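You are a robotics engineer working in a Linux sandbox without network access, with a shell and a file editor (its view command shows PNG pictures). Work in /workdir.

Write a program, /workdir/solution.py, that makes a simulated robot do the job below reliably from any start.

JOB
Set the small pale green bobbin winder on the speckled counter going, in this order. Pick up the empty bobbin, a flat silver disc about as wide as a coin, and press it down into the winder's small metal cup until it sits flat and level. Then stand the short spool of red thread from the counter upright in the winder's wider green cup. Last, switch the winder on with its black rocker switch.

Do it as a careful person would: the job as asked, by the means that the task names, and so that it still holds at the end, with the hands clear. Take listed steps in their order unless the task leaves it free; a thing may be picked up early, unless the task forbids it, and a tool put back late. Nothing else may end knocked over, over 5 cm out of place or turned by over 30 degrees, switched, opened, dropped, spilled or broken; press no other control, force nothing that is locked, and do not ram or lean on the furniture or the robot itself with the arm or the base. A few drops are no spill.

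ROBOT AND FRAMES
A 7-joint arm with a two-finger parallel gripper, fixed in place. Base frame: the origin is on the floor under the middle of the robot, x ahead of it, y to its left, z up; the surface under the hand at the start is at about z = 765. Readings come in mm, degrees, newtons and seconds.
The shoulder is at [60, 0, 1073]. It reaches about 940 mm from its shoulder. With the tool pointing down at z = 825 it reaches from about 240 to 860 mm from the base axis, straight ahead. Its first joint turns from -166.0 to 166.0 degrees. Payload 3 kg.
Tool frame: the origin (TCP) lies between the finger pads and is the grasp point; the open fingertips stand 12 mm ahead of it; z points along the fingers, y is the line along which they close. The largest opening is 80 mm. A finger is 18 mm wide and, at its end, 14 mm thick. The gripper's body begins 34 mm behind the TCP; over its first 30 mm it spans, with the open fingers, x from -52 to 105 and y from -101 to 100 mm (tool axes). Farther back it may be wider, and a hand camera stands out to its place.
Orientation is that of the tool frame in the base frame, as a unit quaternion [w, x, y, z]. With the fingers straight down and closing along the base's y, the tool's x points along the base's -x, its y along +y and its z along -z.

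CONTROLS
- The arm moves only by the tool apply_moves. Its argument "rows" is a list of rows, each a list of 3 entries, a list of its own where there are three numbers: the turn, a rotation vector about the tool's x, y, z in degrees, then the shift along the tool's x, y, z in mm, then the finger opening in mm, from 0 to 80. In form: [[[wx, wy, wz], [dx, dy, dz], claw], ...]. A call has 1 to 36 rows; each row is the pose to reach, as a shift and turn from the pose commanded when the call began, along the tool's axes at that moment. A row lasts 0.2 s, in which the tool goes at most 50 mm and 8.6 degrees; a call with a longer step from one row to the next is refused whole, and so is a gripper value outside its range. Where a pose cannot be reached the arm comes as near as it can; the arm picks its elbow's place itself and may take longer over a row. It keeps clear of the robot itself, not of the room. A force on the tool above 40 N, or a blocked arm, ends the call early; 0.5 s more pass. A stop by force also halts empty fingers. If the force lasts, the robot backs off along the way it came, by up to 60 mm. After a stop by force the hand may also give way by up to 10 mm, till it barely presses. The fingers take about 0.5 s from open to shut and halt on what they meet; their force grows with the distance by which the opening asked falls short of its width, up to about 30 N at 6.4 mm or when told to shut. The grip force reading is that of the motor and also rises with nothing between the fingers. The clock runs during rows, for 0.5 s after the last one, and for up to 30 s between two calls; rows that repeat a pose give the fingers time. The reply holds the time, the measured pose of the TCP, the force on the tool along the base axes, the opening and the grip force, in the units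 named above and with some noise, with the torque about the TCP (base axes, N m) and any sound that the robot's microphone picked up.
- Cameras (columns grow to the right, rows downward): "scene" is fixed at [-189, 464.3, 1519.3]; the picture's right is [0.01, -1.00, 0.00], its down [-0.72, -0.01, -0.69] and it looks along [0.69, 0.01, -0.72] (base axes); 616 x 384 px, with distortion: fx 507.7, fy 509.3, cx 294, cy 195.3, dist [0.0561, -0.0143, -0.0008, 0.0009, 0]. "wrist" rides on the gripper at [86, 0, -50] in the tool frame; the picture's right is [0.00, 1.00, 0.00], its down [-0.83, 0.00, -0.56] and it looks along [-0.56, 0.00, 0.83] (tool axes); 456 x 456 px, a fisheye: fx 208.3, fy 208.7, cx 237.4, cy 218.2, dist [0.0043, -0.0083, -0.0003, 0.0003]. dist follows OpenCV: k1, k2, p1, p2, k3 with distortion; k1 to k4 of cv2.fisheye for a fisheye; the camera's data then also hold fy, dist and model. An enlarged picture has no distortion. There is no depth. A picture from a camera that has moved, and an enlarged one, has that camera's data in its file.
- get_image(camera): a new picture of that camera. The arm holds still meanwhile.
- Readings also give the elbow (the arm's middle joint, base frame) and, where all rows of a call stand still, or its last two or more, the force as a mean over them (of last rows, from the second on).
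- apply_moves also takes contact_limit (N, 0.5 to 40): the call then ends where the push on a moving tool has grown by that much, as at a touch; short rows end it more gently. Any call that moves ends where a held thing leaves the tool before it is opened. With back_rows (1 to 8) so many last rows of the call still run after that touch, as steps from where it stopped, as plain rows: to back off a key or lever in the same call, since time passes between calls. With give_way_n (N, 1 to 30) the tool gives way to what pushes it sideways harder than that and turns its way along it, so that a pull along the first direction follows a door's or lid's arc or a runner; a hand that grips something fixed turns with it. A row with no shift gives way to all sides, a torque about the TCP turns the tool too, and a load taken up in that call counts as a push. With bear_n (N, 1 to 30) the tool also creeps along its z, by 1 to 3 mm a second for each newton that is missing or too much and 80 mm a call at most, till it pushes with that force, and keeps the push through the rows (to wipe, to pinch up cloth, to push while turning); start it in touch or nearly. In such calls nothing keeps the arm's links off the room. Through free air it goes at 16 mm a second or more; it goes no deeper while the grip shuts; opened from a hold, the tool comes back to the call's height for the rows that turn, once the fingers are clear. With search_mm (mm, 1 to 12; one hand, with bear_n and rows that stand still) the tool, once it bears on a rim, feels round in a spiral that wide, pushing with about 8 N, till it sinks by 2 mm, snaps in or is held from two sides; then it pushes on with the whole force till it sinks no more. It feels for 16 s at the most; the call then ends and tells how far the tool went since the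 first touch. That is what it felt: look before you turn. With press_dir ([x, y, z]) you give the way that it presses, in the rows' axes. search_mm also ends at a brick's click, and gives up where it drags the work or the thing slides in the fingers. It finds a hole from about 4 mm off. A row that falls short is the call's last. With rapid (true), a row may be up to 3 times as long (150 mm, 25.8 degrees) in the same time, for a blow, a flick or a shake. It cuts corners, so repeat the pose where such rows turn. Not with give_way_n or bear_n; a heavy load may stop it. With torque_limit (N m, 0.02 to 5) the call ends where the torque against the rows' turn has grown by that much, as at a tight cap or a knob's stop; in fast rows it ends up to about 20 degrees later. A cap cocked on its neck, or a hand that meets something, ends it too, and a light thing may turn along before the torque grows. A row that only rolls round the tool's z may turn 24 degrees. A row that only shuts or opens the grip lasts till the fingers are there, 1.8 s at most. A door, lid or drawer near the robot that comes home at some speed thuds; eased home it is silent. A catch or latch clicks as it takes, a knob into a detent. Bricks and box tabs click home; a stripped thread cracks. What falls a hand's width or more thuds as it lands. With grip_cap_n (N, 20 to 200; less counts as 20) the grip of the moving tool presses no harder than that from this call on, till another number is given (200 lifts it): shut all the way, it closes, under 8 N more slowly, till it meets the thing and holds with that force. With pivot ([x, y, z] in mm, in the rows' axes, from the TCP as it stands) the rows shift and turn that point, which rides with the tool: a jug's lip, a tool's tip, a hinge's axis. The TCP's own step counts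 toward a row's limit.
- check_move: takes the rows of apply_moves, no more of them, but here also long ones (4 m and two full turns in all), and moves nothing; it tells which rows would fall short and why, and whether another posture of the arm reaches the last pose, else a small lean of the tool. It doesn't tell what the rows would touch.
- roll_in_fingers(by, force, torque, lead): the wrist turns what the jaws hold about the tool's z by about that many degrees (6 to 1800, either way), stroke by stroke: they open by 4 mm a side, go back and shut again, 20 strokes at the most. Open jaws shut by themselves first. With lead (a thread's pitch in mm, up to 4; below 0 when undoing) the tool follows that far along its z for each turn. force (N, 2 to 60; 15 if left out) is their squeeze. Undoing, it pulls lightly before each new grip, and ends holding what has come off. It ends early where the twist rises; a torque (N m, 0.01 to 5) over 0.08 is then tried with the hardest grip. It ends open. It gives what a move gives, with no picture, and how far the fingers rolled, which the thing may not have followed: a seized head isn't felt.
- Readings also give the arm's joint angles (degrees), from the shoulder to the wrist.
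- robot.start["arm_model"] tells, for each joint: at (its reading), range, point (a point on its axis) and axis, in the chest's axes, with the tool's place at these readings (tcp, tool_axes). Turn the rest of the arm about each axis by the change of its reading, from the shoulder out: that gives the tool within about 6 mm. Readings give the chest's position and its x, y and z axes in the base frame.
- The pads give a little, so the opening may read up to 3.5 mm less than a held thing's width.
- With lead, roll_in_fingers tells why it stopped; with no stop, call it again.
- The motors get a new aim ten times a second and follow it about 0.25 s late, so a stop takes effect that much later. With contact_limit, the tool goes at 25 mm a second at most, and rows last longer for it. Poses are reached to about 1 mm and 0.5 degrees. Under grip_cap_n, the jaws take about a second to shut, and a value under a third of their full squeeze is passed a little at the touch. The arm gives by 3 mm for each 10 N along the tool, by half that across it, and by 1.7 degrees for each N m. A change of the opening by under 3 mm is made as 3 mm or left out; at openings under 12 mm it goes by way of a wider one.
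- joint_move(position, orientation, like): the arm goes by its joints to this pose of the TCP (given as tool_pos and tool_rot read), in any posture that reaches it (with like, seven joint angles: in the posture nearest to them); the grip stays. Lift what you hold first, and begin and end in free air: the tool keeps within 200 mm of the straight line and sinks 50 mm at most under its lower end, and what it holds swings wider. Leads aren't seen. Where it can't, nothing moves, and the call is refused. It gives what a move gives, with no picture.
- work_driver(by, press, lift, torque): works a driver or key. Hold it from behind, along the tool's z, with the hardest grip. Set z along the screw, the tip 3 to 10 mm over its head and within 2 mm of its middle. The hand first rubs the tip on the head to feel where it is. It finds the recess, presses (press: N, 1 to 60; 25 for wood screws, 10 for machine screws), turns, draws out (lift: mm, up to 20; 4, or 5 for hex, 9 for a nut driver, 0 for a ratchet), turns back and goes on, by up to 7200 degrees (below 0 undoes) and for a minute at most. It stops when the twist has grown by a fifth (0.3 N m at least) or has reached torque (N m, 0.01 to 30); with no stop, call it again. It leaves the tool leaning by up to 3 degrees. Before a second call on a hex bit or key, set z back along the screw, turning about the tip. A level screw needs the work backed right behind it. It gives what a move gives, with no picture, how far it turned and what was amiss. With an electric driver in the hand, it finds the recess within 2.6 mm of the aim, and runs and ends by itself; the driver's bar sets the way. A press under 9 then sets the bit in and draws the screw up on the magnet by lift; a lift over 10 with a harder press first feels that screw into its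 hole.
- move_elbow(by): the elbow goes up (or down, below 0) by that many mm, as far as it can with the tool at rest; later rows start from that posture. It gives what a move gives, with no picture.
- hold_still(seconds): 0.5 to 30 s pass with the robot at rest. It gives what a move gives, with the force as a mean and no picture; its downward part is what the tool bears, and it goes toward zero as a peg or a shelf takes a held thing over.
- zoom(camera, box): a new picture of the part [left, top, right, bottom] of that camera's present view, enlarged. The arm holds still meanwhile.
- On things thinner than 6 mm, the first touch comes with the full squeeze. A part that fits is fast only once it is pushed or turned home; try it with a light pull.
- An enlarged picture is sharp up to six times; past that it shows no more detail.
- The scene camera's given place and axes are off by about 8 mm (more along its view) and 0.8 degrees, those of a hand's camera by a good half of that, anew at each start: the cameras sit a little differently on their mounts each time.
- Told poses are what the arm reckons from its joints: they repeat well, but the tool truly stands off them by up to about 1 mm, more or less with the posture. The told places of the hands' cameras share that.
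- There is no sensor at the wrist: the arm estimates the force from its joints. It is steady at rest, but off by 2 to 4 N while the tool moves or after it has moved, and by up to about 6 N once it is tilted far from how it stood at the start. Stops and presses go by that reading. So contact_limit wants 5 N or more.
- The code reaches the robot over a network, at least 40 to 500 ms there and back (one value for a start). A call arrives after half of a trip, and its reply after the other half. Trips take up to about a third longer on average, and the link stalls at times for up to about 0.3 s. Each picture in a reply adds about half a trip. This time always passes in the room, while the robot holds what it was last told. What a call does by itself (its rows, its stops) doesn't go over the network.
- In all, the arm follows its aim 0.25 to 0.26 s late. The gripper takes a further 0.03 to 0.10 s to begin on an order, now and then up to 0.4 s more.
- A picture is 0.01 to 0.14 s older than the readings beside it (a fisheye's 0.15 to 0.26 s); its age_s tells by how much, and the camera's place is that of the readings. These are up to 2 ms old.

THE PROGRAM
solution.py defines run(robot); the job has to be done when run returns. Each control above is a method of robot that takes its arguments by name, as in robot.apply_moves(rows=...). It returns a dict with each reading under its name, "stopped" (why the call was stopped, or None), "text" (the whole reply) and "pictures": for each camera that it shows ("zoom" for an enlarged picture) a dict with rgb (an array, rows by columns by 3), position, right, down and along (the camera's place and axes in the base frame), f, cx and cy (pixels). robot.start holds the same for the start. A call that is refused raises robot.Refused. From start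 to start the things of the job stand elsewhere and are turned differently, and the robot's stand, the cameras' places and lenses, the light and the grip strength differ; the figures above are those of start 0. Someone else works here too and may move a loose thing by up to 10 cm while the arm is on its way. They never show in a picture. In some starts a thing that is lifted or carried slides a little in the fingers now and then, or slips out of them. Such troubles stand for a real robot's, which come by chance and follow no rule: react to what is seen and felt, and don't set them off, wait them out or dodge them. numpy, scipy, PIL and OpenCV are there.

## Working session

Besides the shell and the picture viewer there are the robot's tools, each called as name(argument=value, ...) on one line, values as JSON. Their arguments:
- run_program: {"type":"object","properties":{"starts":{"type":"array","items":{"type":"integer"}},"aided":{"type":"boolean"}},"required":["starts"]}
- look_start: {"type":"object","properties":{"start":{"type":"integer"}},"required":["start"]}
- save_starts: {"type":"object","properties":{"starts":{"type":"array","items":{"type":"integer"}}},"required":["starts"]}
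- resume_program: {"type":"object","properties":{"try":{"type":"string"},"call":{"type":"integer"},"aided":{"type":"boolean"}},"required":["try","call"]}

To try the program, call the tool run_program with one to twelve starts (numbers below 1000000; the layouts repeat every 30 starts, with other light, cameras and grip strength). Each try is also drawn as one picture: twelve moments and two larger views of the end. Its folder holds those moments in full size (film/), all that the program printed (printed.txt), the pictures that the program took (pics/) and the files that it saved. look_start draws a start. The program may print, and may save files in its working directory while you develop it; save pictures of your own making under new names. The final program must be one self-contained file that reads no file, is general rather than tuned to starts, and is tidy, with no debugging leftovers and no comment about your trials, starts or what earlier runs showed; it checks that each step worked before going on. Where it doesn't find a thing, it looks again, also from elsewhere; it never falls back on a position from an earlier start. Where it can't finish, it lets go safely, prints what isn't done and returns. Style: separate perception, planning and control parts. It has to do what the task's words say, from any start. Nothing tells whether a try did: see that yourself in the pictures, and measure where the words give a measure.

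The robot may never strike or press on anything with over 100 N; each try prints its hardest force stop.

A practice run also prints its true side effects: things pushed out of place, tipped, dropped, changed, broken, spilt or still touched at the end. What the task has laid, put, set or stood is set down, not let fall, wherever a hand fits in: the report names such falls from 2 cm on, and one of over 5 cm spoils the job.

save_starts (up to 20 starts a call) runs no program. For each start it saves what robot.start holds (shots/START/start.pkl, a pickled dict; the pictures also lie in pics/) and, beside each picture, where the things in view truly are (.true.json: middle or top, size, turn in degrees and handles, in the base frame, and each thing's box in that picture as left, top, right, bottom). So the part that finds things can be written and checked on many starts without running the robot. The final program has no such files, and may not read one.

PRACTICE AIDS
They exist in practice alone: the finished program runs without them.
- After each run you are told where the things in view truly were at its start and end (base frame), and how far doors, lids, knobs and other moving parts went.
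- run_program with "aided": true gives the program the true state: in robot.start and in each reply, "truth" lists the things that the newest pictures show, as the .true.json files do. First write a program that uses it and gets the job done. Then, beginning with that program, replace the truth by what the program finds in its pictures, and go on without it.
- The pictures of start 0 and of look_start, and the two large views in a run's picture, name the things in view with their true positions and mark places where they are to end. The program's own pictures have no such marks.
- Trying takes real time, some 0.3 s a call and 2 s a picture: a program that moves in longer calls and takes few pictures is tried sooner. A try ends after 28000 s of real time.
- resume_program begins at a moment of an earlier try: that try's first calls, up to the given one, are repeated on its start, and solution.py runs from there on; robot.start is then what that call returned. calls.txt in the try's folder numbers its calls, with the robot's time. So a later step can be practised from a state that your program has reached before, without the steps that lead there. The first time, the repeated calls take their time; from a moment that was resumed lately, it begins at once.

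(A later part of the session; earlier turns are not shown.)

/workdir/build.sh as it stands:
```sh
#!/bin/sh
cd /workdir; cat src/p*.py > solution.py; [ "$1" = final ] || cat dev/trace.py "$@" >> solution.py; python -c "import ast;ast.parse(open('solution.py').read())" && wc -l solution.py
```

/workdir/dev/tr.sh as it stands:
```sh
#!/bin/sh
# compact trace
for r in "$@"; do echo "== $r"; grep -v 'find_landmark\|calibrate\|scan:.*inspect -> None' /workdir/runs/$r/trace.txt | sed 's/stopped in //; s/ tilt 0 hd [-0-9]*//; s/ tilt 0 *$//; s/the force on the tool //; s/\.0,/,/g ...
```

```bash
cd /workdir && for k in 31 32 34; do sh dev/tr.sh 056_start$k | grep -v "survey\|scan\|insert.load\|spool\|switch\|winder_at" | cut -c1-150; done
```

```text
== 056_start31
 23.7 #17 look_into_cup:bobbin.inspect -> None 
 28.8 grasp -> plan [81.5, -395.2, 18.6] cost 14 yaw 420 pitch 10 top 270
 38.6 #31 pick_up.inspect -> None 
 38.6 grasp -> plan [106.6, -350.6, 19.6] cost 0 yaw 420 pitch 20 top 72
 45.1 #40 pick_up.inspect -> bobbin [106.1, -352.5, 5.9] TRUE [105.2, -352.1, 6]
 52.3 #44 insert.insertion -> plan [38, 7.1, 65.5] cost 1 yaw 450 pitch 18 top 86 
 65.3 #51 stop: row 6: changed by as much as [37.9, 5.4, 67.6] w 19.2 []
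 65.3 #51 touch dz 2.2 xy err [0.9 0.2] joints [ 28. 59. 35. 78. -51. 39. -144.]
 67.0 #52 load:bobbin.insert -> True 
 67.0 #53 bobbin_is_level.bobbin_in_cup -> bobbin [38.5, 2.4, 54.6] tilt 17 hd 81 TRUE [38, 3.6, 54] tilt 14 
 67.0 #53 load:bobbin.bobbin_is_level -> False 
 70.8 #56 let_go.inspect -> None 
 86.1 joint n4 (bobbin [38.1, 2.8, 54.7] tilt 16 hd 74 TRUE [38, 3.6, 54] tilt 14, 1.03)
 86.1 #70 load:bobbin.examine -> bobbin [38.1, 2.8, 54.7] tilt 16 hd 74 TRUE [38, 3.6, 54] tilt 14 
 95.4 #73 look_into_cup:bobbin.inspect -> bobbin [38.3, 4.2, 51.9] TRUE [38, 3.6, 54] tilt 14 
107.0 joint n4 (bobbin [37.9, 2.9, 55.1] tilt 12 hd 87 TRUE [38, 3.6, 54] tilt 14, 1.06)
107.0 #81 load:bobbin.examine -> bobbin [37.9, 2.9, 55.1] tilt 12 hd 87 TRUE [38, 3.6, 54] tilt 14 
107.0 grasp -> plan [38.6, 4.2, 66.8] cost 16 yaw 420 pitch 20 top 137
123.7 #87 set_down.set_down -> plan [95.7, -119.6, 18.9] cost 12 yaw 420 pitch 25 top 87 
127.2 #89 set_down.load -> load[-4.9, -0, 10.8] lean -7.2 at [96.1, -119.7, 27.3] TRUE [96, -119.5, 28] tilt 9 
127.2 #89 set_down.set_down -> plan [95.7, -119.6, 19] cost 10 yaw 420 pitch 25 top 39 
129.4 #91 set_down.load -> load[-4.9, 0.1, 10.9] lean -7.1 at [96, -119.7, 27.3] TRUE [96, -119.5, 28] tilt 9 
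134.9 #93 stop: row 13: changed by as much as [96.3, -119.9, 18.6] w 18.5 []
134.9 #93 touch dz -0.4 xy err [ 0.2 -0.5] joints [ 32. 42. 19. 109. -74. 25. -84.]
138.3 #96 let_go.inspect -> bobbin [95.9, -119, 5.9] TRUE [95.3, -118.7, 6]
138.3 grasp -> plan [96.6, -117.7, 19.6] cost 3 yaw 420 pitch 20 top 77
140.4 #99 pick_up.inspect -> bobbin [96.1, -119, 5.9] TRUE [95.3, -118.7, 6]
147.9 #103 insert.insertion -> plan [37.8, 6.6, 65.5] cost 2 yaw 450 pitch 18 top 85 
154.4 #108 insert.insertion -> plan [38, 6.6, 65] cost 0 yaw 450 pitch 22 top 85 
164.8 #115 stop: row 7: changed by as much as [37.5, 6.2, 65.5] w 18.5 []
164.8 #115 touch dz 0.4 xy err [-0.2 0.5] joints [ 28. 59. 34. 80. -54. 34. -140.]
166.4 #116 load:bobbin.insert -> True 
166.4 #117 bobbin_is_level.bobbin_in_cup -> bobbin [38.8, 5.7, 52.5] tilt 4 hd 138 TRUE [38, 5, 52]
166.4 #117 load:bobbin.bobbin_is_level -> True 
170.2 #120 let_go.inspect -> bobbin [38.6, 5.4, 51.9] TRUE [38, 5, 52]
170.2 grasp -> plan [-45.5, -121, 31] cost 3 yaw 480 pitch 20 top 123
180.4 #127 insert.insertion -> plan [-35.5, 11.4, 73.2] cost 5 yaw 470 pitch 19 top 104 
194.0 #136 stop: row 13: changed by as much as [-35.7, 12.1, 74] w 26.0 []
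194.0 #136 touch dz 0.6 xy err [-0.1 0.4] joints [ 31. 64. 41. 72. -50. 40. -163.]
201.1 #142 look_into_cup:bobbin.inspect -> bobbin [38.3, 4.6, 51.9] TRUE [38, 5, 52]
201.1 #143 .count_seated -> 2 
207.8 #146 stop: row 6: changed by as much as [1, -28.2, 66] w 0.0 ['heard: click']
207.8 #146 touch dz 2.6 xy err [-0.1 -0.1] joints [ 30. 54. 33. 88. -55. 33. -135.]
== 056_start32
 21.1 #18 look_into_cup:bobbin.inspect -> None 
 23.5 grasp -> plan [112.3, -363.8, 19.6] cost 0 yaw 420 pitch 20 top 270
 29.0 #32 pick_up.inspect -> bobbin [111.8, -365, 5.9] TRUE [110.8, -363.4, 6]
 34.9 #36 insert.insertion -> plan [37.8, 6.2, 65.9] cost 1 yaw 450 pitch 20 top 86 
 46.0 #44 stop: row 6: changed by as much as [38, 2.7, 71.7] w 18.0 []
 46.0 #44 touch dz 3.9 xy err [-0.8 0.2] joints [ 24. 60. 41. 80. -60. 39. -138.]
 46.9 #45 load:bobbin.insert -> False 
 46.9 #45 set_down.set_down -> plan [-8.6, -156.2, 21.8] cost 2 yaw 440 pitch 20 top 89 
 48.9 #46 stop: row 7: the held thing left the tool; the commanded [5, -110, 62.7] w 0.0 []
 51.6 #49 let_go.inspect -> None 
 51.6 grasp -> plan [-2.5, -146.1, 19.6] cost 0 yaw 430 pitch 20 top 121
 54.4 #57 pick_up.inspect -> bobbin [-3.5, -148.2, 5.9] TRUE [-4.4, -146.3, 6] tilt 180 
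 60.2 #61 insert.insertion -> plan [38.3, 5.1, 66.1] cost 1 yaw 450 pitch 19 top 86 
 70.5 #70 touch dz -0.0 xy err [-0.2 -0.5] joints [ 25. 61. 39. 79. -57. 39. -141.]
 71.8 #71 load:bobbin.insert -> True 
 71.8 #72 bobbin_is_level.bobbin_in_cup -> bobbin [39.5, 3.7, 52.1] tilt 1 hd 112 TRUE [39.4, 5, 52] tilt 180 
 71.8 #72 load:bobbin.bobbin_is_level -> True 
 74.7 #75 let_go.inspect -> bobbin [39.4, 3, 51.9] TRUE [39.4, 5, 52] tilt 180 
 74.7 grasp -> plan [91.6, -104.6, 31] cost 7 yaw 420 pitch 20 top 124
 82.9 #82 insert.insertion -> plan [-35.2, 8.7, 73.8] cost 5 yaw 470 pitch 20 top 105 
 93.2 #90 touch dz -0.2 xy err [-0.2 -0.2] joints [ 28. 66. 45. 73. -55. 41. -161.]
 98.9 #96 look_into_cup:bobbin.inspect -> bobbin [40.6, 3.1, 51.9] TRUE [39.4, 5, 52] tilt 180 
 98.9 #97 .count_seated -> 2 
104.5 #100 stop: row 7: changed by as much as [1.7, -30.1, 65.5] w 0.0 ['heard: click']
104.5 #100 touch dz 2.1 xy err [-0.6 -0.8] joints [ 26. 56. 39. 88. -61. 36. -132.]
== 056_start34
 21.2 #18 look_into_cup:bobbin.inspect -> None 
 23.7 grasp -> plan [-77.3, -73.1, 17.2] cost 69 yaw 370 pitch 0 top 270
 23.7 #29 pick_up.elbow_swing -> [-13.58, 0.85, 25, 133.85, -14.48, 43.11, -98] (30s)
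 62.4 grasp -> plan [-77.3, -73.1, 17.2] cost 55 yaw 370 pitch 0 top 210
 64.9 #37 pick_up.inspect -> None 
 64.9 grasp -> plan [-24.8, -83.7, 19.6] cost 14 yaw 460 pitch 20 top 72
 70.6 #45 pick_up.inspect -> bobbin [-23.2, -84.7, 5.9] TRUE [-24, -84, 6]
 76.2 #49 insert.insertion -> plan [37.9, 5.8, 69.3] cost 1 yaw 450 pitch 21 top 89 
 85.0 #56 stop: row 7: changed by as much as [38.3, 10.2, 69.4] w 18.3 []
 85.0 #56 touch dz 0.4 xy err [0.5 0.1] joints [ -19. 45. 26. 100. -48. 23. -141.]
 86.4 #57 load:bobbin.insert -> True 
 86.4 #58 bobbin_is_level.bobbin_in_cup -> bobbin [39.5, 7.7, 54.4] tilt 15 hd -84 TRUE [39, 8, 55] tilt 18 
 86.4 #58 load:bobbin.bobbin_is_level -> False 
 89.3 #61 let_go.inspect -> bobbin [40.8, 8.1, 53.9] TRUE [39, 8, 55] tilt 18 
 98.5 joint n4 (bobbin [38.6, 8, 55.7] tilt 15 hd 269 TRUE [39, 8, 55] tilt 18, 0.97)
 98.5 #69 load:bobbin.examine -> bobbin [38.6, 8, 55.7] tilt 15 hd 269 TRUE [39, 8, 55] tilt 18 
106.8 #72 look_into_cup:bobbin.inspect -> bobbin [41, 6.4, 51.9] TRUE [39, 8, 55] tilt 18 
116.1 joint n4 (bobbin [39.2, 7.6, 54.7] tilt 17 hd -89 TRUE [39, 8, 55] tilt 18, 1.01)
116.1 #80 load:bobbin.examine -> bobbin [39.2, 7.6, 54.7] tilt 17 hd -89 TRUE [39, 8, 55] tilt 18 
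116.1 grasp -> plan [39.2, 7.6, 62.5] cost 20 yaw 271 pitch -10 top 137
126.6 #87 let_go.inspect -> None 
134.3 #95 look_into_cup:bobbin.inspect -> bobbin [42.7, 6.6, 51.9] TRUE [41, 7, 54] tilt 14 
143.6 joint n4 (bobbin [41.2, 7.5, 54.7] tilt 16 hd 236 TRUE [41, 7, 54] tilt 14, 0.96)
143.6 #103 load:bobbin.examine -> bobbin [41.2, 7.5, 54.7] tilt 16 hd 236 TRUE [41, 7, 54] tilt 14 
143.6 grasp -> plan [41.2, 7.5, 62.7] cost 20 yaw 236 pitch -10 top 137
152.8 #108 set_down.set_down -> plan [26.1, -155.7, 14.5] cost 3 yaw 240 pitch 5 top 83 
155.8 #110 set_down.load -> load[1.8, 0.5, 10.8] lean 3.1 at [24.5, -156.9, 23.2] TRUE [24, -159, 25] tilt 5 
160.3 #112 stop: row 12: changed by as much as [26.1, -154.7, 15.8] w 18.7 []
160.3 #112 touch dz -1.3 xy err [ 1. -0.] joints [ 8. 31. 1. 123. 5. 30. 35.]
163.1 #115 let_go.inspect -> bobbin [23.8, -157.1, 5.9] TRUE [24, -158, 6]
163.1 grasp -> plan [24.3, -155.7, 19.6] cost 5 yaw 430 pitch 20 top 74
169.9 #119 pick_up.inspect -> bobbin [25.6, -159, 5.9] TRUE [24, -158, 6]
175.6 #123 insert.insertion -> plan [38.4, 6.6, 69] cost 1 yaw 450 pitch 18 top 89 
185.3 #131 touch dz -2.6 xy err [0.6 0.1] joints [ -18. 45. 26. 100. -44. 26. -144.]
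186.7 #132 load:bobbin.insert -> True 
186.7 #133 bobbin_is_level.bobbin_in_cup -> bobbin [40.3, 7.3, 52.3] tilt 2 hd 76 TRUE [39, 7, 52]
186.7 #133 load:bobbin.bobbin_is_level -> True 
189.6 #136 let_go.inspect -> bobbin [40.2, 7.2, 51.9] TRUE [39, 7, 52]
189.6 grasp -> plan [193.6, -375.4, 31] cost 9 yaw 420 pitch 20 top 124
199.7 #143 insert.insertion -> plan [-34.8, 10.8, 74.1] cost 4 yaw 470 pitch 20 top 105 
211.7 #150 stop: row 13: changed by as much as [-33.7, 11.9, 73.4] w 26.9 []
211.7 #150 touch dz -0.8 xy err [ 0.2 -0.8] joints [ -19. 49. 33. 97. -45. 25. -161.]
217.2 #156 look_into_cup:bobbin.inspect -> bobbin [41.2, 6.5, 51.9] TRUE [39, 7, 52]
217.2 #157 .count_seated -> 2 
222.1 #160 stop: row 6: passed its limit at 40 [3.4, -29.1, 65.8] w 0.0 ['heard: click']
222.1 #160 touch dz 2.4 xy err [0. 0.] joints [ -15. 40. 24. 108. -50. 20. -133.]
```

```bash
cd /workdir && ./build.sh final && awk 'length>120' solution.py; grep -n "truth\|pickle\|open(" solution.py; python -m pyflakes solution.py 2>&1 | head; cp solution.py old/final_v4.py; rm -rf old/src_v4; cp -r src old/src_v4; grep -n "#" solution.py | grep -v "^[0-9]*:# ==="
```

```text
1846 solution.py
python3.13: No module named pyflakes
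22:# Geometry
122:# The things of the job
216:# Perception: cameras
305:# Perception: things
514:        # Thread pales at a grazing view, which looks like a slight lean; but on the counter a spool can't rest so.
652:    # Its size tells its distance only to about 3 mm; within that, it is taken to have slid straight down.
878:# Planning
1044:    FOREARM = np.array([  # across the wrist, along the forearm, radius
1384:# Control
1442:        may_lean = guards and not stopped  # A hand that pushes on something stands off its aim, which still holds.
1505:# The job
1514:    # Places to look from, in the winder's frame: position, turn from facing the winder's back, pitch.
1532:    # ---- getting about
1577:    # ---- finding things
1674:    # ---- handling things
1682:            if thing is None or world.bobbin_at_cup(thing):  # One view can't tell the bobbin from its cup's floor.
1688:                # How a thing taken askew, or a bobbin from the cup, sits in the fingers isn't known well enough.
1711:        tumbled = kind is BOBBIN and thing.tilt > 0  # It has just been examined; one view would tell less.
```

run_program(starts=[191,192,193,194,195,196,197,198,199,200])

```text
start 191: the program ran to its end; ended at 98 s after 79 calls; force stops 0; side effects: none; picture: runs/057_start191/film.png
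truly, at the start (base frame, mm): empty bobbin middle [211.0, 501.0, 771.0], turned -13.0 degrees; bobbin winder bobbin seat top [448.0, 563.0, 811.0], turned -45.0 degrees; thread spool middle [279.0, 472.0, 786.0], turned 11.0 degrees; bobbin winder spool holder top [400.0, 619.0, 808.0], turned -45.0 degrees; bobbin winder power switch middle [400.0, 569.0, 813.0], turned to -7.0 degrees (shut -7.0, open 7.0); sewing machine handwheel middle [236.0, 627.0, 985.0], turned to 0.0 degrees (shut 0.0, open 360.0); thread spool middle [156.0, 721.0, 1071.0], turned 45.0 degrees; sewing machine stitch dial middle [131.0, 633.0, 915.0], turned to 0.0 degrees (shut 0.0, open 70.0); sewing machine middle [94.0, 787.0, 915.0], turned -45.0 degrees; sewing machine power switch middle [230.0, 633.0, 805.0], turned to -7.0 degrees (shut -7.0, open 7.0); thread spool middle [290.0, 361.0, 786.0], turned 45.0 degrees; thread spool middle [490.0, 835.0, 1221.0], turned -44.0 degrees; thread spool middle [518.0, 808.0, 1221.0], turned -40.0 degrees; thread spool middle [462.0, 862.0, 1221.0], turned -50.0 degrees; thread spool middle [544.0, 780.0, 1221.0], turned -41.0 degrees; thread spool middle [434.0, 890.0, 1221.0], turned -47.0 degrees
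truly, at the end (base frame, mm): empty bobbin middle [448.0, 563.0, 817.0], turned -42.0 degrees; bobbin winder bobbin seat top [448.0, 563.0, 811.0], turned -163.0 degrees; thread spool middle [399.0, 620.0, 829.0], turned 90.0 degrees; bobbin winder spool holder top [400.0, 619.0, 808.0], turned -45.0 degrees; bobbin winder power switch middle [399.0, 569.0, 813.0], turned to 7.0 degrees (shut -7.0, open 7.0); thread spool middle [290.0, 361.0, 786.0], turned 45.0 degrees; sewing machine handwheel middle [236.0, 627.0, 985.0], turned to 0.0 degrees (shut 0.0, open 360.0); sewing machine power switch middle [230.0, 633.0, 805.0], turned to -7.0 degrees (shut -7.0, open 7.0); bobbin winder spindle cup middle [448.0, 563.0, 811.0], turned to 3481.6 degrees (shut 0.0, open 360.0); bobbin winder middle [417.0, 587.0, 794.0], turned -45.0 degrees; laminator reverse button middle [527.0, 392.0, 858.0], slid to -0.0 (shut 0.0, open 3.0); thread spool middle [156.0, 721.0, 1071.0], turned 45.0 degrees; card in a laminating pouch middle [495.0, 170.0, 795.0], turned -45.0 degrees; sewing machine middle [94.0, 787.0, 915.0], turned -45.0 degrees; laminator middle [615.0, 290.0, 810.0], turned -45.0 degrees; bobbin winder cord middle [566.0, 690.0, 796.0]
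truly, parts that move: bobbin winder power switch turns from -7 (shut) to 7 (open) degrees: -7 at the start, -7 to 7 on the way, 7 at the end; sewing machine handwheel turns from 0 (shut) to 360 (open) degrees: 0 at the start, 0 to 0 on the way, 0 at the end; sewing machine stitch dial turns from 0 (shut) to 70 (open) degrees: 0 at the start, 0 to 0 on the way, 0 at the end; sewing machine power switch turns from -7 (shut) to 7 (open) degrees: -7 at the start, -7 to -7 on the way, -7 at the end; laminator reverse button slides from 0 (shut) to 3 (open) mm: -0 at the start, -0 to -0 on the way, -0 at the end; bobbin winder spindle cup turns from 0 (shut) to 360 (open) degrees: 0 at the start, -5.3 to 3481.6 on the way, 3481.6 at the end
Done: the bobbin and the spool are in their cups and the winder runs.

start 192: the program ran to its end; ended at 108 s after 87 calls; force stops 0; side effects: none; picture: runs/057_start192/film.png
truly, at the start (base frame, mm): empty bobbin middle [107.0, 414.0, 771.0], turned 162.0 degrees; bobbin winder bobbin seat top [483.0, 599.0, 811.0], turned -45.0 degrees; thread spool middle [491.0, 434.0, 786.0], turned -62.0 degrees; bobbin winder spool holder top [435.0, 654.0, 808.0], turned -45.0 degrees; bobbin winder power switch middle [435.0, 605.0, 813.0], turned to -7.0 degrees (shut -7.0, open 7.0); card in a laminating pouch middle [530.0, 205.0, 795.0], turned -45.0 degrees; laminator reverse button middle [562.0, 428.0, 858.0], slid to -0.0 (shut 0.0, open 3.0); laminator middle [651.0, 325.0, 810.0], turned -45.0 degrees; thread spool middle [325.0, 396.0, 786.0], turned 45.0 degrees
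truly, at the end (base frame, mm): empty bobbin middle [484.0, 598.0, 817.0], turned 89.0 degrees; bobbin winder bobbin seat top [483.0, 599.0, 811.0], turned 101.0 degrees; thread spool middle [434.0, 654.0, 829.0], turned 8.0 degrees; bobbin winder spool holder top [435.0, 654.0, 808.0], turned -45.0 degrees; bobbin winder power switch middle [435.0, 604.0, 813.0], turned to 7.0 degrees (shut -7.0, open 7.0); thread spool middle [325.0, 396.0, 786.0], turned 45.0 degrees; sewing machine handwheel middle [271.0, 662.0, 985.0], turned to 0.0 degrees (shut 0.0, open 360.0); sewing machine power switch middle [265.0, 668.0, 805.0], turned to -7.0 degrees (shut -7.0, open 7.0); bobbin winder spindle cup middle [483.0, 599.0, 811.0], turned to 3026.5 degrees (shut 0.0, open 360.0); bobbin winder middle [453.0, 622.0, 794.0], turned -45.0 degrees; sewing machine stitch dial middle [167.0, 668.0, 915.0], turned to 0.0 degrees (shut 0.0, open 70.0); laminator reverse button middle [562.0, 428.0, 858.0], slid to -0.0 (shut 0.0, open 3.0); thread spool middle [191.0, 757.0, 1071.0], turned 45.0 degrees; card in a laminating pouch middle [530.0, 205.0, 795.0], turned -45.0 degrees; sewing machine middle [129.0, 822.0, 915.0], turned -45.0 degrees; laminator middle [651.0, 325.0, 810.0], turned -45.0 degrees
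truly, parts that move: bobbin winder power switch turns from -7 (shut) to 7 (open) degrees: -7 at the start, -7 to 7 on the way, 7 at the end; laminator reverse button slides from 0 (shut) to 3 (open) mm: -0 at the start, -0 to -0 on the way, -0 at the end; sewing machine handwheel turns from 0 (shut) to 360 (open) degrees: 0 at the start, 0 to 0 on the way, 0 at the end; sewing machine stitch dial turns from 0 (shut) to 70 (open) degrees: 0 at the start, 0 to 0 on the way, 0 at the end; sewing machine power switch turns from -7 (shut) to 7 (open) degrees: -7 at the start, -7 to -7 on the way, -7 at the end; bobbin winder spindle cup turns from 0 (shut) to 360 (open) degrees: 0 at the start, -2.1 to 3026.5 on the way, 3026.5 at the end
Done: the bobbin and the spool are in their cups and the winder runs.

start 193: the program ran to its end; ended at 126 s after 75 calls; force stops 1, the hardest at 40 N; side effects: none; picture: runs/057_start193/film.png
truly, at the start (base frame, mm): empty bobbin middle [45.0, 608.0, 771.0], turned 79.0 degrees; bobbin winder bobbin seat top [483.0, 670.0, 811.0], turned -45.0 degrees; thread spool middle [93.0, 544.0, 786.0], turned -37.0 degrees; bobbin winder spool holder top [435.0, 725.0, 808.0], turned -45.0 degrees; bobbin winder power switch middle [435.0, 675.0, 813.0], turned to -7.0 degrees (shut -7.0, open 7.0); sewing machine handwheel middle [271.0, 733.0, 985.0], turned to 0.0 degrees (shut 0.0, open 360.0); thread spool middle [325.0, 467.0, 786.0], turned 45.0 degrees; sewing machine stitch dial middle [166.0, 739.0, 915.0], turned to 0.0 degrees (shut 0.0, open 70.0); laminator reverse button middle [562.0, 499.0, 858.0], slid to -0.0 (shut 0.0, open 3.0); sewing machine power switch middle [265.0, 739.0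, 805.0], turned to -7.0 degrees (shut -7.0, open 7.0); bobbin winder spindle cup middle [483.0, 670.0, 811.0], turned to 0.0 degrees (shut 0.0, open 360.0); bobbin winder middle [453.0, 693.0, 794.0], turned -45.0 degrees
truly, at the end (base frame, mm): empty bobbin middle [483.0, 668.0, 817.0], turned -72.0 degrees; bobbin winder bobbin seat top [483.0, 670.0, 811.0], turned 116.0 degrees; thread spool middle [435.0, 725.0, 829.0], turned 12.0 degrees; bobbin winder spool holder top [435.0, 725.0, 808.0], turned -45.0 degrees; bobbin winder power switch middle [435.0, 675.0, 813.0], turned to 7.0 degrees (shut -7.0, open 7.0); thread spool middle [325.0, 467.0, 786.0], turned 45.0 degrees; sewing machine handwheel middle [271.0, 733.0, 985.0], turned to 0.0 degrees (shut 0.0, open 360.0); sewing machine power switch middle [265.0, 739.0, 805.0], turned to -7.0 degrees (shut -7.0, open 7.0); bobbin winder spindle cup middle [483.0, 670.0, 811.0], turned to 4120.8 degrees (shut 0.0, open 360.0); bobbin winder middle [453.0, 693.0, 794.0], turned -45.0 degrees; laminator reverse button middle [562.0, 499.0, 858.0], slid to -0.0 (shut 0.0, open 3.0); thread spool middle [191.0, 827.0, 1071.0], turned 45.0 degrees; card in a laminating pouch middle [530.0, 276.0, 795.0], turned -45.0 degrees; sewing machine middle [129.0, 893.0, 915.0], turned -45.0 degrees; laminator middle [651.0, 396.0, 810.0], turned -45.0 degrees; bobbin winder cord middle [601.0, 796.0, 796.0]
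truly, parts that move: bobbin winder power switch turns from -7 (shut) to 7 (open) degrees: -7 at the start, -7 to 7 on the way, 7 at the end; sewing machine handwheel turns from 0 (shut) to 360 (open) degrees: 0 at the start, 0 to 0 on the way, 0 at the end; sewing machine stitch dial turns from 0 (shut) to 70 (open) degrees: 0 at the start, 0 to 0 on the way, 0 at the end; laminator reverse button slides from 0 (shut) to 3 (open) mm: -0 at the start, -0 to -0 on the way, -0 at the end; sewing machine power switch turns from -7 (shut) to 7 (open) degrees: -7 at the start, -7 to -7 on the way, -7 at the end; bobbin winder spindle cup turns from 0 (shut) to 360 (open) degrees: 0 at the start, 0 to 4120.8 on the way, 4120.8 at the end; sewing machine bobbin door turns from 0 (shut) to 92 (open) degrees: 0 at the start, 0 to 0 on the way, 0 at the end
Done: the bobbin and the spool are in their cups and the winder runs.

start 194: the program ran to its end; ended at 124 s after 100 calls; force stops 0; side effects: none; picture: runs/057_start194/film.png
truly, at the start (base frame, mm): empty bobbin middle [325.0, 339.0, 771.0], turned 151.0 degrees; bobbin winder bobbin seat top [448.0, 634.0, 811.0], turned -45.0 degrees; thread spool middle [181.0, 423.0, 786.0], turned -111.0 degrees; bobbin winder spool holder top [400.0, 689.0, 808.0], turned -45.0 degrees; bobbin winder power switch middle [400.0, 640.0, 813.0], turned to -7.0 degrees (shut -7.0, open 7.0); sewing machine handwheel middle [236.0, 698.0, 985.0], turned to 0.0 degrees (shut 0.0, open 360.0); sewing machine stitch dial middle [131.0, 704.0, 915.0], turned to 0.0 degrees (shut 0.0, open 70.0); thread spool middle [156.0, 792.0, 1071.0], turned 45.0 degrees; thread spool middle [290.0, 431.0,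 786.0], turned 45.0 degrees; laminator reverse button middle [527.0, 463.0, 858.0], slid to -0.0 (shut 0.0, open 3.0); sewing machine power switch middle [230.0, 704.0, 805.0], turned to -7.0 degrees (shut -7.0, open 7.0); bobbin winder spindle cup middle [448.0, 634.0, 811.0], turned to 0.0 degrees (shut 0.0, open 360.0); bobbin winder middle [417.0, 658.0, 794.0], turned -45.0 degrees
truly, at the end (base frame, mm): empty bobbin middle [447.0, 635.0, 817.0], turned -69.0 degrees; bobbin winder bobbin seat top [448.0, 634.0, 811.0], turned 25.0 degrees; thread spool middle [400.0, 690.0, 829.0], turned -23.0 degrees; bobbin winder spool holder top [400.0, 689.0, 808.0], turned -45.0 degrees; bobbin winder power switch middle [399.0, 640.0, 813.0], turned to 7.0 degrees (shut -7.0, open 7.0); thread spool middle [290.0, 431.0, 786.0], turned 45.0 degrees; sewing machine handwheel middle [236.0, 698.0, 985.0], turned to 0.0 degrees (shut 0.0, open 360.0); sewing machine power switch middle [230.0, 704.0, 805.0], turned to -7.0 degrees (shut -7.0, open 7.0); bobbin winder spindle cup middle [448.0, 634.0, 811.0], turned to 3310.5 degrees (shut 0.0, open 360.0); bobbin winder middle [417.0, 658.0, 794.0], turned -45.0 degrees; sewing machine stitch dial middle [131.0, 704.0, 915.0], turned to 0.0 degrees (shut 0.0, open 70.0); laminator reverse button middle [527.0, 463.0, 858.0], slid to -0.0 (shut 0.0, open 3.0); thread spool middle [156.0, 792.0, 1071.0], turned 45.0 degrees; card in a laminating pouch middle [495.0, 240.0, 795.0], turned -45.0 degrees; sewing machine middle [94.0, 857.0, 915.0], turned -45.0 degrees; laminator middle [615.0, 360.0, 810.0], turned -45.0 degrees
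truly, parts that move: bobbin winder power switch turns from -7 (shut) to 7 (open) degrees: -7 at the start, -7 to 7 on the way, 7 at the end; sewing machine handwheel turns from 0 (shut) to 360 (open) degrees: 0 at the start, 0 to 0 on the way, 0 at the end; sewing machine stitch dial turns from 0 (shut) to 70 (open) degrees: 0 at the start, 0 to 0 on the way, 0 at the end; laminator reverse button slides from 0 (shut) to 3 (open) mm: -0 at the start, -0 to -0 on the way, -0 at the end; sewing machine power switch turns from -7 (shut) to 7 (open) degrees: -7 at the start, -7 to -7 on the way, -7 at the end; bobbin winder spindle cup turns from 0 (shut) to 360 (open) degrees: 0 at the start, 0 to 3310.5 on the way, 3310.5 at the end; thread drawer slides from 0 (shut) to 379 (open) mm: 0 at the start, 0 to 0 on the way, 0 at the end; bobbins drawer slides from 0 (shut) to 379 (open) mm: 0 at the start, 0 to 0 on the way, 0 at the end
Done: the bobbin and the spool are in their cups and the winder runs.

start 195: the program ran to its end; ended at 102 s after 77 calls; force stops 0; side effects: none; picture: runs/057_start195/film.png
truly, at the start (base frame, mm): empty bobbin middle [324.0, 345.0, 771.0], turned -31.0 degrees; bobbin winder bobbin seat top [448.0, 634.0, 811.0], turned -45.0 degrees; thread spool middle [264.0, 267.0, 786.0], turned 118.0 degrees; bobbin winder spool holder top [400.0, 689.0, 808.0], turned -45.0 degrees; bobbin winder power switch middle [400.0, 640.0, 813.0], turned to -7.0 degrees (shut -7.0, open 7.0); sewing machine stitch dial middle [131.0, 704.0, 915.0], turned to 0.0 degrees (shut 0.0, open 70.0); sewing machine handwheel middle [236.0, 698.0, 985.0], turned to 0.0 degrees (shut 0.0, open 360.0); thread spool middle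 [156.0, 792.0, 1071.0], turned 45.0 degrees; thread spool middle [290.0, 431.0, 786.0], turned 45.0 degrees; sewing machine power switch middle [230.0, 704.0, 805.0], turned to -7.0 degrees (shut -7.0, open 7.0); leather bookmark middle [-106.0, 700.0, 766.0], turned -45.0 degrees
truly, at the end (base frame, mm): empty bobbin middle [448.0, 634.0, 817.0], turned -165.0 degrees; bobbin winder bobbin seat top [448.0, 634.0, 811.0], turned 69.0 degrees; thread spool middle [400.0, 689.0, 829.0], turned -124.0 degrees; bobbin winder spool holder top [400.0, 689.0, 808.0], turned -45.0 degrees; bobbin winder power switch middle [399.0, 640.0, 813.0], turned to 7.0 degrees (shut -7.0, open 7.0); thread spool middle [290.0, 431.0, 786.0], turned 45.0 degrees; sewing machine handwheel middle [236.0, 698.0, 985.0], turned to 0.0 degrees (shut 0.0, open 360.0); sewing machine power switch middle [230.0, 704.0, 805.0], turned to -7.0 degrees (shut -7.0, open 7.0); bobbin winder spindle cup middle [448.0, 634.0, 811.0], turned to 3354.3 degrees (shut 0.0, open 360.0); bobbin winder middle [417.0, 658.0, 794.0], turned -45.0 degrees; sewing machine stitch dial middle [131.0, 704.0, 915.0], turned to 0.0 degrees (shut 0.0, open 70.0); laminator reverse button middle [527.0, 463.0, 858.0], slid to -0.0 (shut 0.0, open 3.0); thread spool middle [156.0, 792.0, 1071.0], turned 45.0 degrees; card in a laminating pouch middle [495.0, 240.0, 795.0], turned -45.0 degrees; sewing machine middle [94.0, 857.0, 915.0], turned -45.0 degrees; laminator middle [615.0, 360.0, 810.0], turned -45.0 degrees
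truly, parts that move: bobbin winder power switch turns from -7 (shut) to 7 (open) degrees: -7 at the start, -7 to 7 on the way, 7 at the end; sewing machine stitch dial turns from 0 (shut) to 70 (open) degrees: 0 at the start, 0 to 0 on the way, 0 at the end; sewing machine handwheel turns from 0 (shut) to 360 (open) degrees: 0 at the start, 0 to 0 on the way, 0 at the end; sewing machine power switch turns from -7 (shut) to 7 (open) degrees: -7 at the start, -7 to -7 on the way, -7 at the end; laminator reverse button slides from 0 (shut) to 3 (open) mm: -0 at the start, -0 to -0 on the way, -0 at the end; bobbin winder spindle cup turns from 0 (shut) to 360 (open) degrees: 0 at the start, -3.5 to 3354.3 on the way, 3354.3 at the end; laminator power switch turns from -7 (shut) to 7 (open) degrees: -7 at the start, -7 to -7 on the way, -7 at the end
Done: the bobbin and the spool are in their cups and the winder runs.

start 196: the program ran to its end; ended at 110 s after 83 calls; force stops 0; side effects: none; picture: runs/057_start196/film.png
truly, at the start (base frame, mm): empty bobbin middle [292.0, 276.0, 771.0], turned 113.0 degrees; bobbin winder bobbin seat top [448.0, 634.0, 811.0], turned -45.0 degrees; thread spool middle [470.0, 515.0, 786.0], turned 17.0 degrees; bobbin winder spool holder top [400.0, 689.0, 808.0], turned -45.0 degrees; bobbin winder power switch middle [400.0, 640.0, 813.0], turned to -7.0 degrees (shut -7.0, open 7.0); sewing machine handwheel middle [236.0, 698.0, 985.0], turned to 0.0 degrees (shut 0.0, open 360.0); thread spool middle [156.0, 792.0, 1071.0], turned 45.0 degrees; sewing machine stitch dial middle [131.0, 704.0, 915.0], turned to 0.0 degrees (shut 0.0, open 70.0); thread spool middle [290.0, 431.0,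 786.0], turned 45.0 degrees; laminator reverse button middle [527.0, 463.0, 858.0], slid to -0.0 (shut 0.0, open 3.0); sewing machine power switch middle [230.0, 704.0, 805.0], turned to -7.0 degrees (shut -7.0, open 7.0); bobbin winder spindle cup middle [448.0, 634.0, 811.0], turned to 0.0 degrees (shut 0.0, open 360.0); bobbin winder middle [417.0, 658.0, 794.0], turned -45.0 degrees
truly, at the end (base frame, mm): empty bobbin middle [447.0, 633.0, 817.0], turned 166.0 degrees; bobbin winder bobbin seat top [448.0, 634.0, 811.0], turned -22.0 degrees; thread spool middle [401.0, 689.0, 829.0], turned 119.0 degrees; bobbin winder spool holder top [400.0, 689.0, 808.0], turned -45.0 degrees; bobbin winder power switch middle [399.0, 640.0, 813.0], turned to 7.0 degrees (shut -7.0, open 7.0); thread spool middle [290.0, 431.0, 786.0], turned 45.0 degrees; sewing machine handwheel middle [236.0, 698.0, 985.0], turned to 0.0 degrees (shut 0.0, open 360.0); sewing machine power switch middle [230.0, 704.0, 805.0], turned to -7.0 degrees (shut -7.0, open 7.0); bobbin winder spindle cup middle [448.0, 634.0, 811.0], turned to 3622.7 degrees (shut 0.0, open 360.0); bobbin winder middle [417.0, 658.0, 794.0], turned -45.0 degrees; sewing machine stitch dial middle [131.0, 704.0, 915.0], turned to 0.0 degrees (shut 0.0, open 70.0); laminator reverse button middle [527.0, 463.0, 858.0], slid to -0.0 (shut 0.0, open 3.0); thread spool middle [156.0, 792.0, 1071.0], turned 45.0 degrees; card in a laminating pouch middle [495.0, 240.0, 795.0], turned -45.0 degrees; sewing machine middle [94.0, 857.0, 915.0], turned -45.0 degrees; laminator middle [615.0, 360.0, 810.0], turned -45.0 degrees
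truly, parts that move: bobbin winder power switch turns from -7 (shut) to 7 (open) degrees: -7 at the start, -7 to 7 on the way, 7 at the end; sewing machine handwheel turns from 0 (shut) to 360 (open) degrees: 0 at the start, 0 to 0 on the way, 0 at the end; sewing machine stitch dial turns from 0 (shut) to 70 (open) degrees: 0 at the start, 0 to 0 on the way, 0 at the end; laminator reverse button slides from 0 (shut) to 3 (open) mm: -0 at the start, -0 to -0 on the way, -0 at the end; sewing machine power switch turns from -7 (shut) to 7 (open) degrees: -7 at the start, -7 to -7 on the way, -7 at the end; bobbin winder spindle cup turns from 0 (shut) to 360 (open) degrees: 0 at the start, 0 to 3622.7 on the way, 3622.7 at the end
Done: the bobbin and the spool are in their cups and the winder runs.

start 197: the program ran to its end; ended at 101 s after 79 calls; force stops 0; side effects: none; picture: runs/057_start197/film.png
truly, at the start (base frame, mm): empty bobbin middle [37.0, 549.0, 771.0], turned 177.0 degrees; bobbin winder bobbin seat top [448.0, 634.0, 811.0], turned -45.0 degrees; thread spool middle [195.0, 623.0, 786.0], turned 123.0 degrees; bobbin winder spool holder top [400.0, 689.0, 808.0], turned -45.0 degrees; bobbin winder power switch middle [400.0, 640.0, 813.0], turned to -7.0 degrees (shut -7.0, open 7.0); sewing machine handwheel middle [236.0, 698.0, 985.0], turned to 0.0 degrees (shut 0.0, open 360.0); sewing machine stitch dial middle [131.0, 704.0, 915.0], turned to 0.0 degrees (shut 0.0, open 70.0); thread spool middle [156.0, 792.0, 1071.0], turned 45.0 degrees; sewing machine power switch middle [230.0, 704.0, 805.0], turned to -7.0 degrees (shut -7.0, open 7.0); sewing machine middle [94.0, 857.0, 915.0], turned -45.0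 degrees; thread spool middle [290.0, 431.0, 786.0], turned 45.0 degrees; sewing machine foot lever middle [36.0, 898.0, 933.0], turned to 0.2 degrees (shut 0.0, open 40.0); leather bookmark middle [-106.0, 700.0, 766.0], turned -45.0 degrees
truly, at the end (base frame, mm): empty bobbin middle [448.0, 635.0, 817.0], turned -136.0 degrees; bobbin winder bobbin seat top [448.0, 634.0, 811.0], turned -23.0 degrees; thread spool middle [401.0, 689.0, 829.0], turned 42.0 degrees; bobbin winder spool holder top [400.0, 689.0, 808.0], turned -45.0 degrees; bobbin winder power switch middle [399.0, 640.0, 813.0], turned to 7.0 degrees (shut -7.0, open 7.0); thread spool middle [290.0, 431.0, 786.0], turned 45.0 degrees; sewing machine handwheel middle [236.0, 698.0, 985.0], turned to 0.0 degrees (shut 0.0, open 360.0); sewing machine power switch middle [230.0, 704.0, 805.0], turned to -7.0 degrees (shut -7.0, open 7.0); bobbin winder spindle cup middle [448.0, 634.0, 811.0], turned to 2901.6 degrees (shut 0.0, open 360.0); bobbin winder middle [417.0, 658.0, 794.0], turned -45.0 degrees; sewing machine stitch dial middle [131.0, 704.0, 915.0], turned to 0.0 degrees (shut 0.0, open 70.0); laminator reverse button middle [527.0, 463.0, 858.0], slid to -0.0 (shut 0.0, open 3.0); thread spool middle [156.0, 792.0, 1071.0], turned 45.0 degrees; card in a laminating pouch middle [495.0, 240.0, 795.0], turned -45.0 degrees; sewing machine middle [94.0, 857.0, 915.0], turned -45.0 degrees; laminator middle [615.0, 360.0, 810.0], turned -45.0 degrees
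truly, parts that move: bobbin winder power switch turns from -7 (shut) to 7 (open) degrees: -7 at the start, -7 to 7 on the way, 7 at the end; sewing machine handwheel turns from 0 (shut) to 360 (open) degrees: 0 at the start, 0 to 0 on the way, 0 at the end; sewing machine stitch dial turns from 0 (shut) to 70 (open) degrees: 0 at the start, 0 to 0 on the way, 0 at the end; sewing machine power switch turns from -7 (shut) to 7 (open) degrees: -7 at the start, -7 to -7 on the way, -7 at the end; sewing machine foot lever turns from 0 (shut) to 40 (open) degrees: 0.2 at the start, 0.2 to 0.2 on the way, 0.2 at the end; bobbin winder spindle cup turns from 0 (shut) to 360 (open) degrees: 0 at the start, 0 to 2901.6 on the way, 2901.6 at the end; laminator reverse button slides from 0 (shut) to 3 (open) mm: -0 at the start, -0 to -0 on the way, -0 at the end; sewing machine bobbin door turns from 0 (shut) to 92 (open) degrees: 0 at the start, 0 to 0 on the way, 0 at the end
Done: the bobbin and the spool are in their cups and the winder runs.

start 198: the program ran to its end; ended at 109 s after 89 calls; force stops 0; side effects: none; picture: runs/057_start198/film.png
truly, at the start (base frame, mm): empty bobbin middle [411.0, 530.0, 771.0], turned 102.0 degrees; bobbin winder bobbin seat top [412.0, 670.0, 811.0], turned -45.0 degrees; thread spool middle [91.0, 439.0, 786.0], turned -51.0 degrees; bobbin winder spool holder top [364.0, 725.0, 808.0], turned -45.0 degrees; bobbin winder power switch middle [364.0, 675.0, 813.0], turned to -7.0 degrees (shut -7.0, open 7.0); card in a laminating pouch middle [460.0, 276.0, 795.0], turned -45.0 degrees; laminator reverse button middle [492.0, 498.0, 858.0], slid to -0.0 (shut 0.0, open 3.0); laminator middle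 [580.0, 396.0, 810.0], turned -45.0 degrees; thread spool middle [255.0, 467.0, 786.0], turned 45.0 degrees; white buttons drawer middle [767.0, 549.0, 1162.0], slid to 0.0 (shut 0.0, open 101.0)
truly, at the end (base frame, mm): empty bobbin middle [411.0, 669.0, 817.0], turned -34.0 degrees; bobbin winder bobbin seat top [412.0, 670.0, 811.0], turned 84.0 degrees; thread spool middle [364.0, 725.0, 829.0], turned -2.0 degrees; bobbin winder spool holder top [364.0, 725.0, 808.0], turned -45.0 degrees; bobbin winder power switch middle [364.0, 675.0, 813.0], turned to 7.0 degrees (shut -7.0, open 7.0); thread spool middle [255.0, 467.0, 786.0], turned 45.0 degrees; sewing machine handwheel middle [201.0, 733.0, 985.0], turned to 0.0 degrees (shut 0.0, open 360.0); sewing machine power switch middle [195.0, 739.0, 805.0], turned to -7.0 degrees (shut -7.0, open 7.0); bobbin winder spindle cup middle [412.0, 670.0, 811.0], turned to 3008.7 degrees (shut 0.0, open 360.0); bobbin winder middle [382.0, 693.0, 794.0], turned -45.0 degrees; sewing machine stitch dial middle [96.0, 739.0, 915.0], turned to 0.0 degrees (shut 0.0, open 70.0); laminator reverse button middle [492.0, 498.0, 858.0], slid to -0.0 (shut 0.0, open 3.0); card in a laminating pouch middle [460.0, 276.0, 795.0], turned -45.0 degrees; sewing machine middle [59.0, 893.0, 915.0], turned -45.0 degrees; laminator middle [580.0, 396.0, 810.0], turned -45.0 degrees; bobbin winder cord middle [531.0, 796.0, 796.0]
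truly, parts that move: bobbin winder power switch turns from -7 (shut) to 7 (open) degrees: -7 at the start, -7 to 7 on the way, 7 at the end; laminator reverse button slides from 0 (shut) to 3 (open) mm: -0 at the start, -0 to -0 on the way, -0 at the end; white buttons drawer slides from 0 (shut) to 101 (open) mm: 0 at the start, 0 to 0 on the way, 0 at the end; sewing machine handwheel turns from 0 (shut) to 360 (open) degrees: 0 at the start, 0 to 0 on the way, 0 at the end; sewing machine stitch dial turns from 0 (shut) to 70 (open) degrees: 0 at the start, 0 to 0 on the way, 0 at the end; bobbin winder spindle cup turns from 0 (shut) to 360 (open) degrees: 0 at the start, 0 to 3008.7 on the way, 3008.7 at the end; sewing machine power switch turns from -7 (shut) to 7 (open) degrees: -7 at the start, -7 to -7 on the way, -7 at the end
Done: the bobbin and the spool are in their cups and the winder runs.

start 199: the program ran to its end; ended at 115 s after 80 calls; force stops 0; side effects: none; picture: runs/057_start199/film.png
truly, at the start (base frame, mm): empty bobbin middle [279.0, 603.0, 771.0], turned -166.0 degrees; bobbin winder bobbin seat top [483.0, 670.0, 811.0], turned -45.0 degrees; thread spool middle [387.0, 479.0, 786.0], turned -11.0 degrees; bobbin winder spool holder top [435.0, 725.0, 808.0], turned -45.0 degrees; bobbin winder power switch middle [435.0, 675.0, 813.0], turned to -7.0 degrees (shut -7.0, open 7.0); sewing machine stitch dial middle [166.0, 739.0, 915.0], turned to 0.0 degrees (shut 0.0, open 70.0); sewing machine handwheel middle [271.0, 733.0, 985.0], turned to 0.0 degrees (shut 0.0, open 360.0); leather bookmark middle [-71.0, 735.0, 766.0], turned -45.0 degrees; thread spool middle [191.0, 827.0, 1071.0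], turned 45.0 degrees
truly, at the end (base frame, mm): empty bobbin middle [483.0, 670.0, 817.0], turned -175.0 degrees; bobbin winder bobbin seat top [483.0, 670.0, 811.0], turned -13.0 degrees; thread spool middle [435.0, 725.0, 829.0], turned -161.0 degrees; bobbin winder spool holder top [435.0, 725.0, 808.0], turned -45.0 degrees; bobbin winder power switch middle [435.0, 675.0, 813.0], turned to 7.0 degrees (shut -7.0, open 7.0); thread spool middle [325.0, 467.0, 786.0], turned 45.0 degrees; sewing machine handwheel middle [271.0, 733.0, 985.0], turned to 0.0 degrees (shut 0.0, open 360.0); sewing machine power switch middle [265.0, 739.0, 805.0], turned to -7.0 degrees (shut -7.0, open 7.0); bobbin winder spindle cup middle [483.0, 670.0, 811.0], turned to 3632.5 degrees (shut 0.0, open 360.0); bobbin winder middle [453.0, 693.0, 794.0], turned -45.0 degrees; sewing machine stitch dial middle [166.0, 739.0, 915.0], turned to 0.0 degrees (shut 0.0, open 70.0); laminator reverse button middle [562.0, 499.0, 858.0], slid to -0.0 (shut 0.0, open 3.0); thread spool middle [191.0, 827.0, 1071.0], turned 45.0 degrees; card in a laminating pouch middle [530.0, 276.0, 795.0], turned -45.0 degrees; sewing machine middle [129.0, 893.0, 915.0], turned -45.0 degrees; laminator middle [651.0, 396.0, 810.0], turned -45.0 degrees
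truly, parts that move: bobbin winder power switch turns from -7 (shut) to 7 (open) degrees: -7 at the start, -7 to 7 on the way, 7 at the end; sewing machine stitch dial turns from 0 (shut) to 70 (open) degrees: 0 at the start, 0 to 0 on the way, 0 at the end; sewing machine handwheel turns from 0 (shut) to 360 (open) degrees: 0 at the start, 0 to 0 on the way, 0 at the end; laminator reverse button slides from 0 (shut) to 3 (open) mm: -0 at the start, -0 to -0 on the way, -0 at the end; bobbin winder spindle cup turns from 0 (shut) to 360 (open) degrees: 0 at the start, 0 to 3632.5 on the way, 3632.5 at the end; sewing machine power switch turns from -7 (shut) to 7 (open) degrees: -7 at the start, -7 to -7 on the way, -7 at the end
Done: the bobbin and the spool are in their cups and the winder runs.

start 200: the program ran to its end; ended at 112 s after 81 calls; force stops 1, the hardest at 40 N; side effects: none; picture: runs/057_start200/film.png
truly, at the start (base frame, mm): empty bobbin middle [267.0, 675.0, 771.0], turned 41.0 degrees; bobbin winder bobbin seat top [412.0, 670.0, 811.0], turned -45.0 degrees; thread spool middle [315.0, 631.0, 786.0], turned 105.0 degrees; bobbin winder spool holder top [364.0, 725.0, 808.0], turned -45.0 degrees; bobbin winder power switch middle [364.0, 675.0, 813.0], turned to -7.0 degrees (shut -7.0, open 7.0); card in a laminating pouch middle [460.0, 276.0, 795.0], turned -45.0 degrees; laminator reverse button middle [491.0, 499.0, 858.0], slid to -0.0 (shut 0.0, open 3.0); laminator middle [580.0, 396.0, 810.0], turned -45.0 degrees; thread spool middle [255.0, 467.0, 786.0], turned 45.0 degrees; button middle [750.0, 533.0, 1150.0], turned -64.0 degrees
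truly, at the end (base frame, mm): empty bobbin middle [412.0, 669.0, 817.0], turned 132.0 degrees; bobbin winder bobbin seat top [412.0, 670.0, 811.0], turned 176.0 degrees; thread spool middle [365.0, 726.0, 829.0], turned 133.0 degrees; bobbin winder spool holder top [364.0, 725.0, 808.0], turned -45.0 degrees; bobbin winder power switch middle [364.0, 675.0, 813.0], turned to 7.0 degrees (shut -7.0, open 7.0); thread spool middle [255.0, 467.0, 786.0], turned 45.0 degrees; sewing machine handwheel middle [200.0, 733.0, 985.0], turned to 0.0 degrees (shut 0.0, open 360.0); sewing machine power switch middle [194.0, 739.0, 805.0], turned to -7.0 degrees (shut -7.0, open 7.0); bobbin winder spindle cup middle [412.0, 670.0, 811.0], turned to 3101.0 degrees (shut 0.0, open 360.0); bobbin winder middle [382.0, 693.0, 794.0], turned -45.0 degrees; sewing machine stitch dial middle [96.0, 739.0, 915.0], turned to 0.0 degrees (shut 0.0, open 70.0); laminator reverse button middle [491.0, 499.0, 858.0], slid to -0.0 (shut 0.0, open 3.0); card in a laminating pouch middle [460.0, 276.0, 795.0], turned -45.0 degrees; sewing machine middle [58.0, 893.0, 915.0], turned -45.0 degrees; laminator middle [580.0, 396.0, 810.0], turned -45.0 degrees; bobbin winder cord middle [531.0, 796.0, 796.0]
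truly, parts that move: bobbin winder power switch turns from -7 (shut) to 7 (open) degrees: -7 at the start, -7 to 7 on the way, 7 at the end; laminator reverse button slides from 0 (shut) to 3 (open) mm: -0 at the start, -0 to -0 on the way, -0 at the end; sewing machine handwheel turns from 0 (shut) to 360 (open) degrees: 0 at the start, 0 to 0 on the way, 0 at the end; sewing machine stitch dial turns from 0 (shut) to 70 (open) degrees: 0 at the start, 0 to 0 on the way, 0 at the end; sewing machine power switch turns from -7 (shut) to 7 (open) degrees: -7 at the start, -7 to -7 on the way, -7 at the end; bobbin winder spindle cup turns from 0 (shut) to 360 (open) degrees: 0 at the start, 0 to 3101 on the way, 3101 at the end
Done: the bobbin and the spool are in their cups and the winder runs.
```

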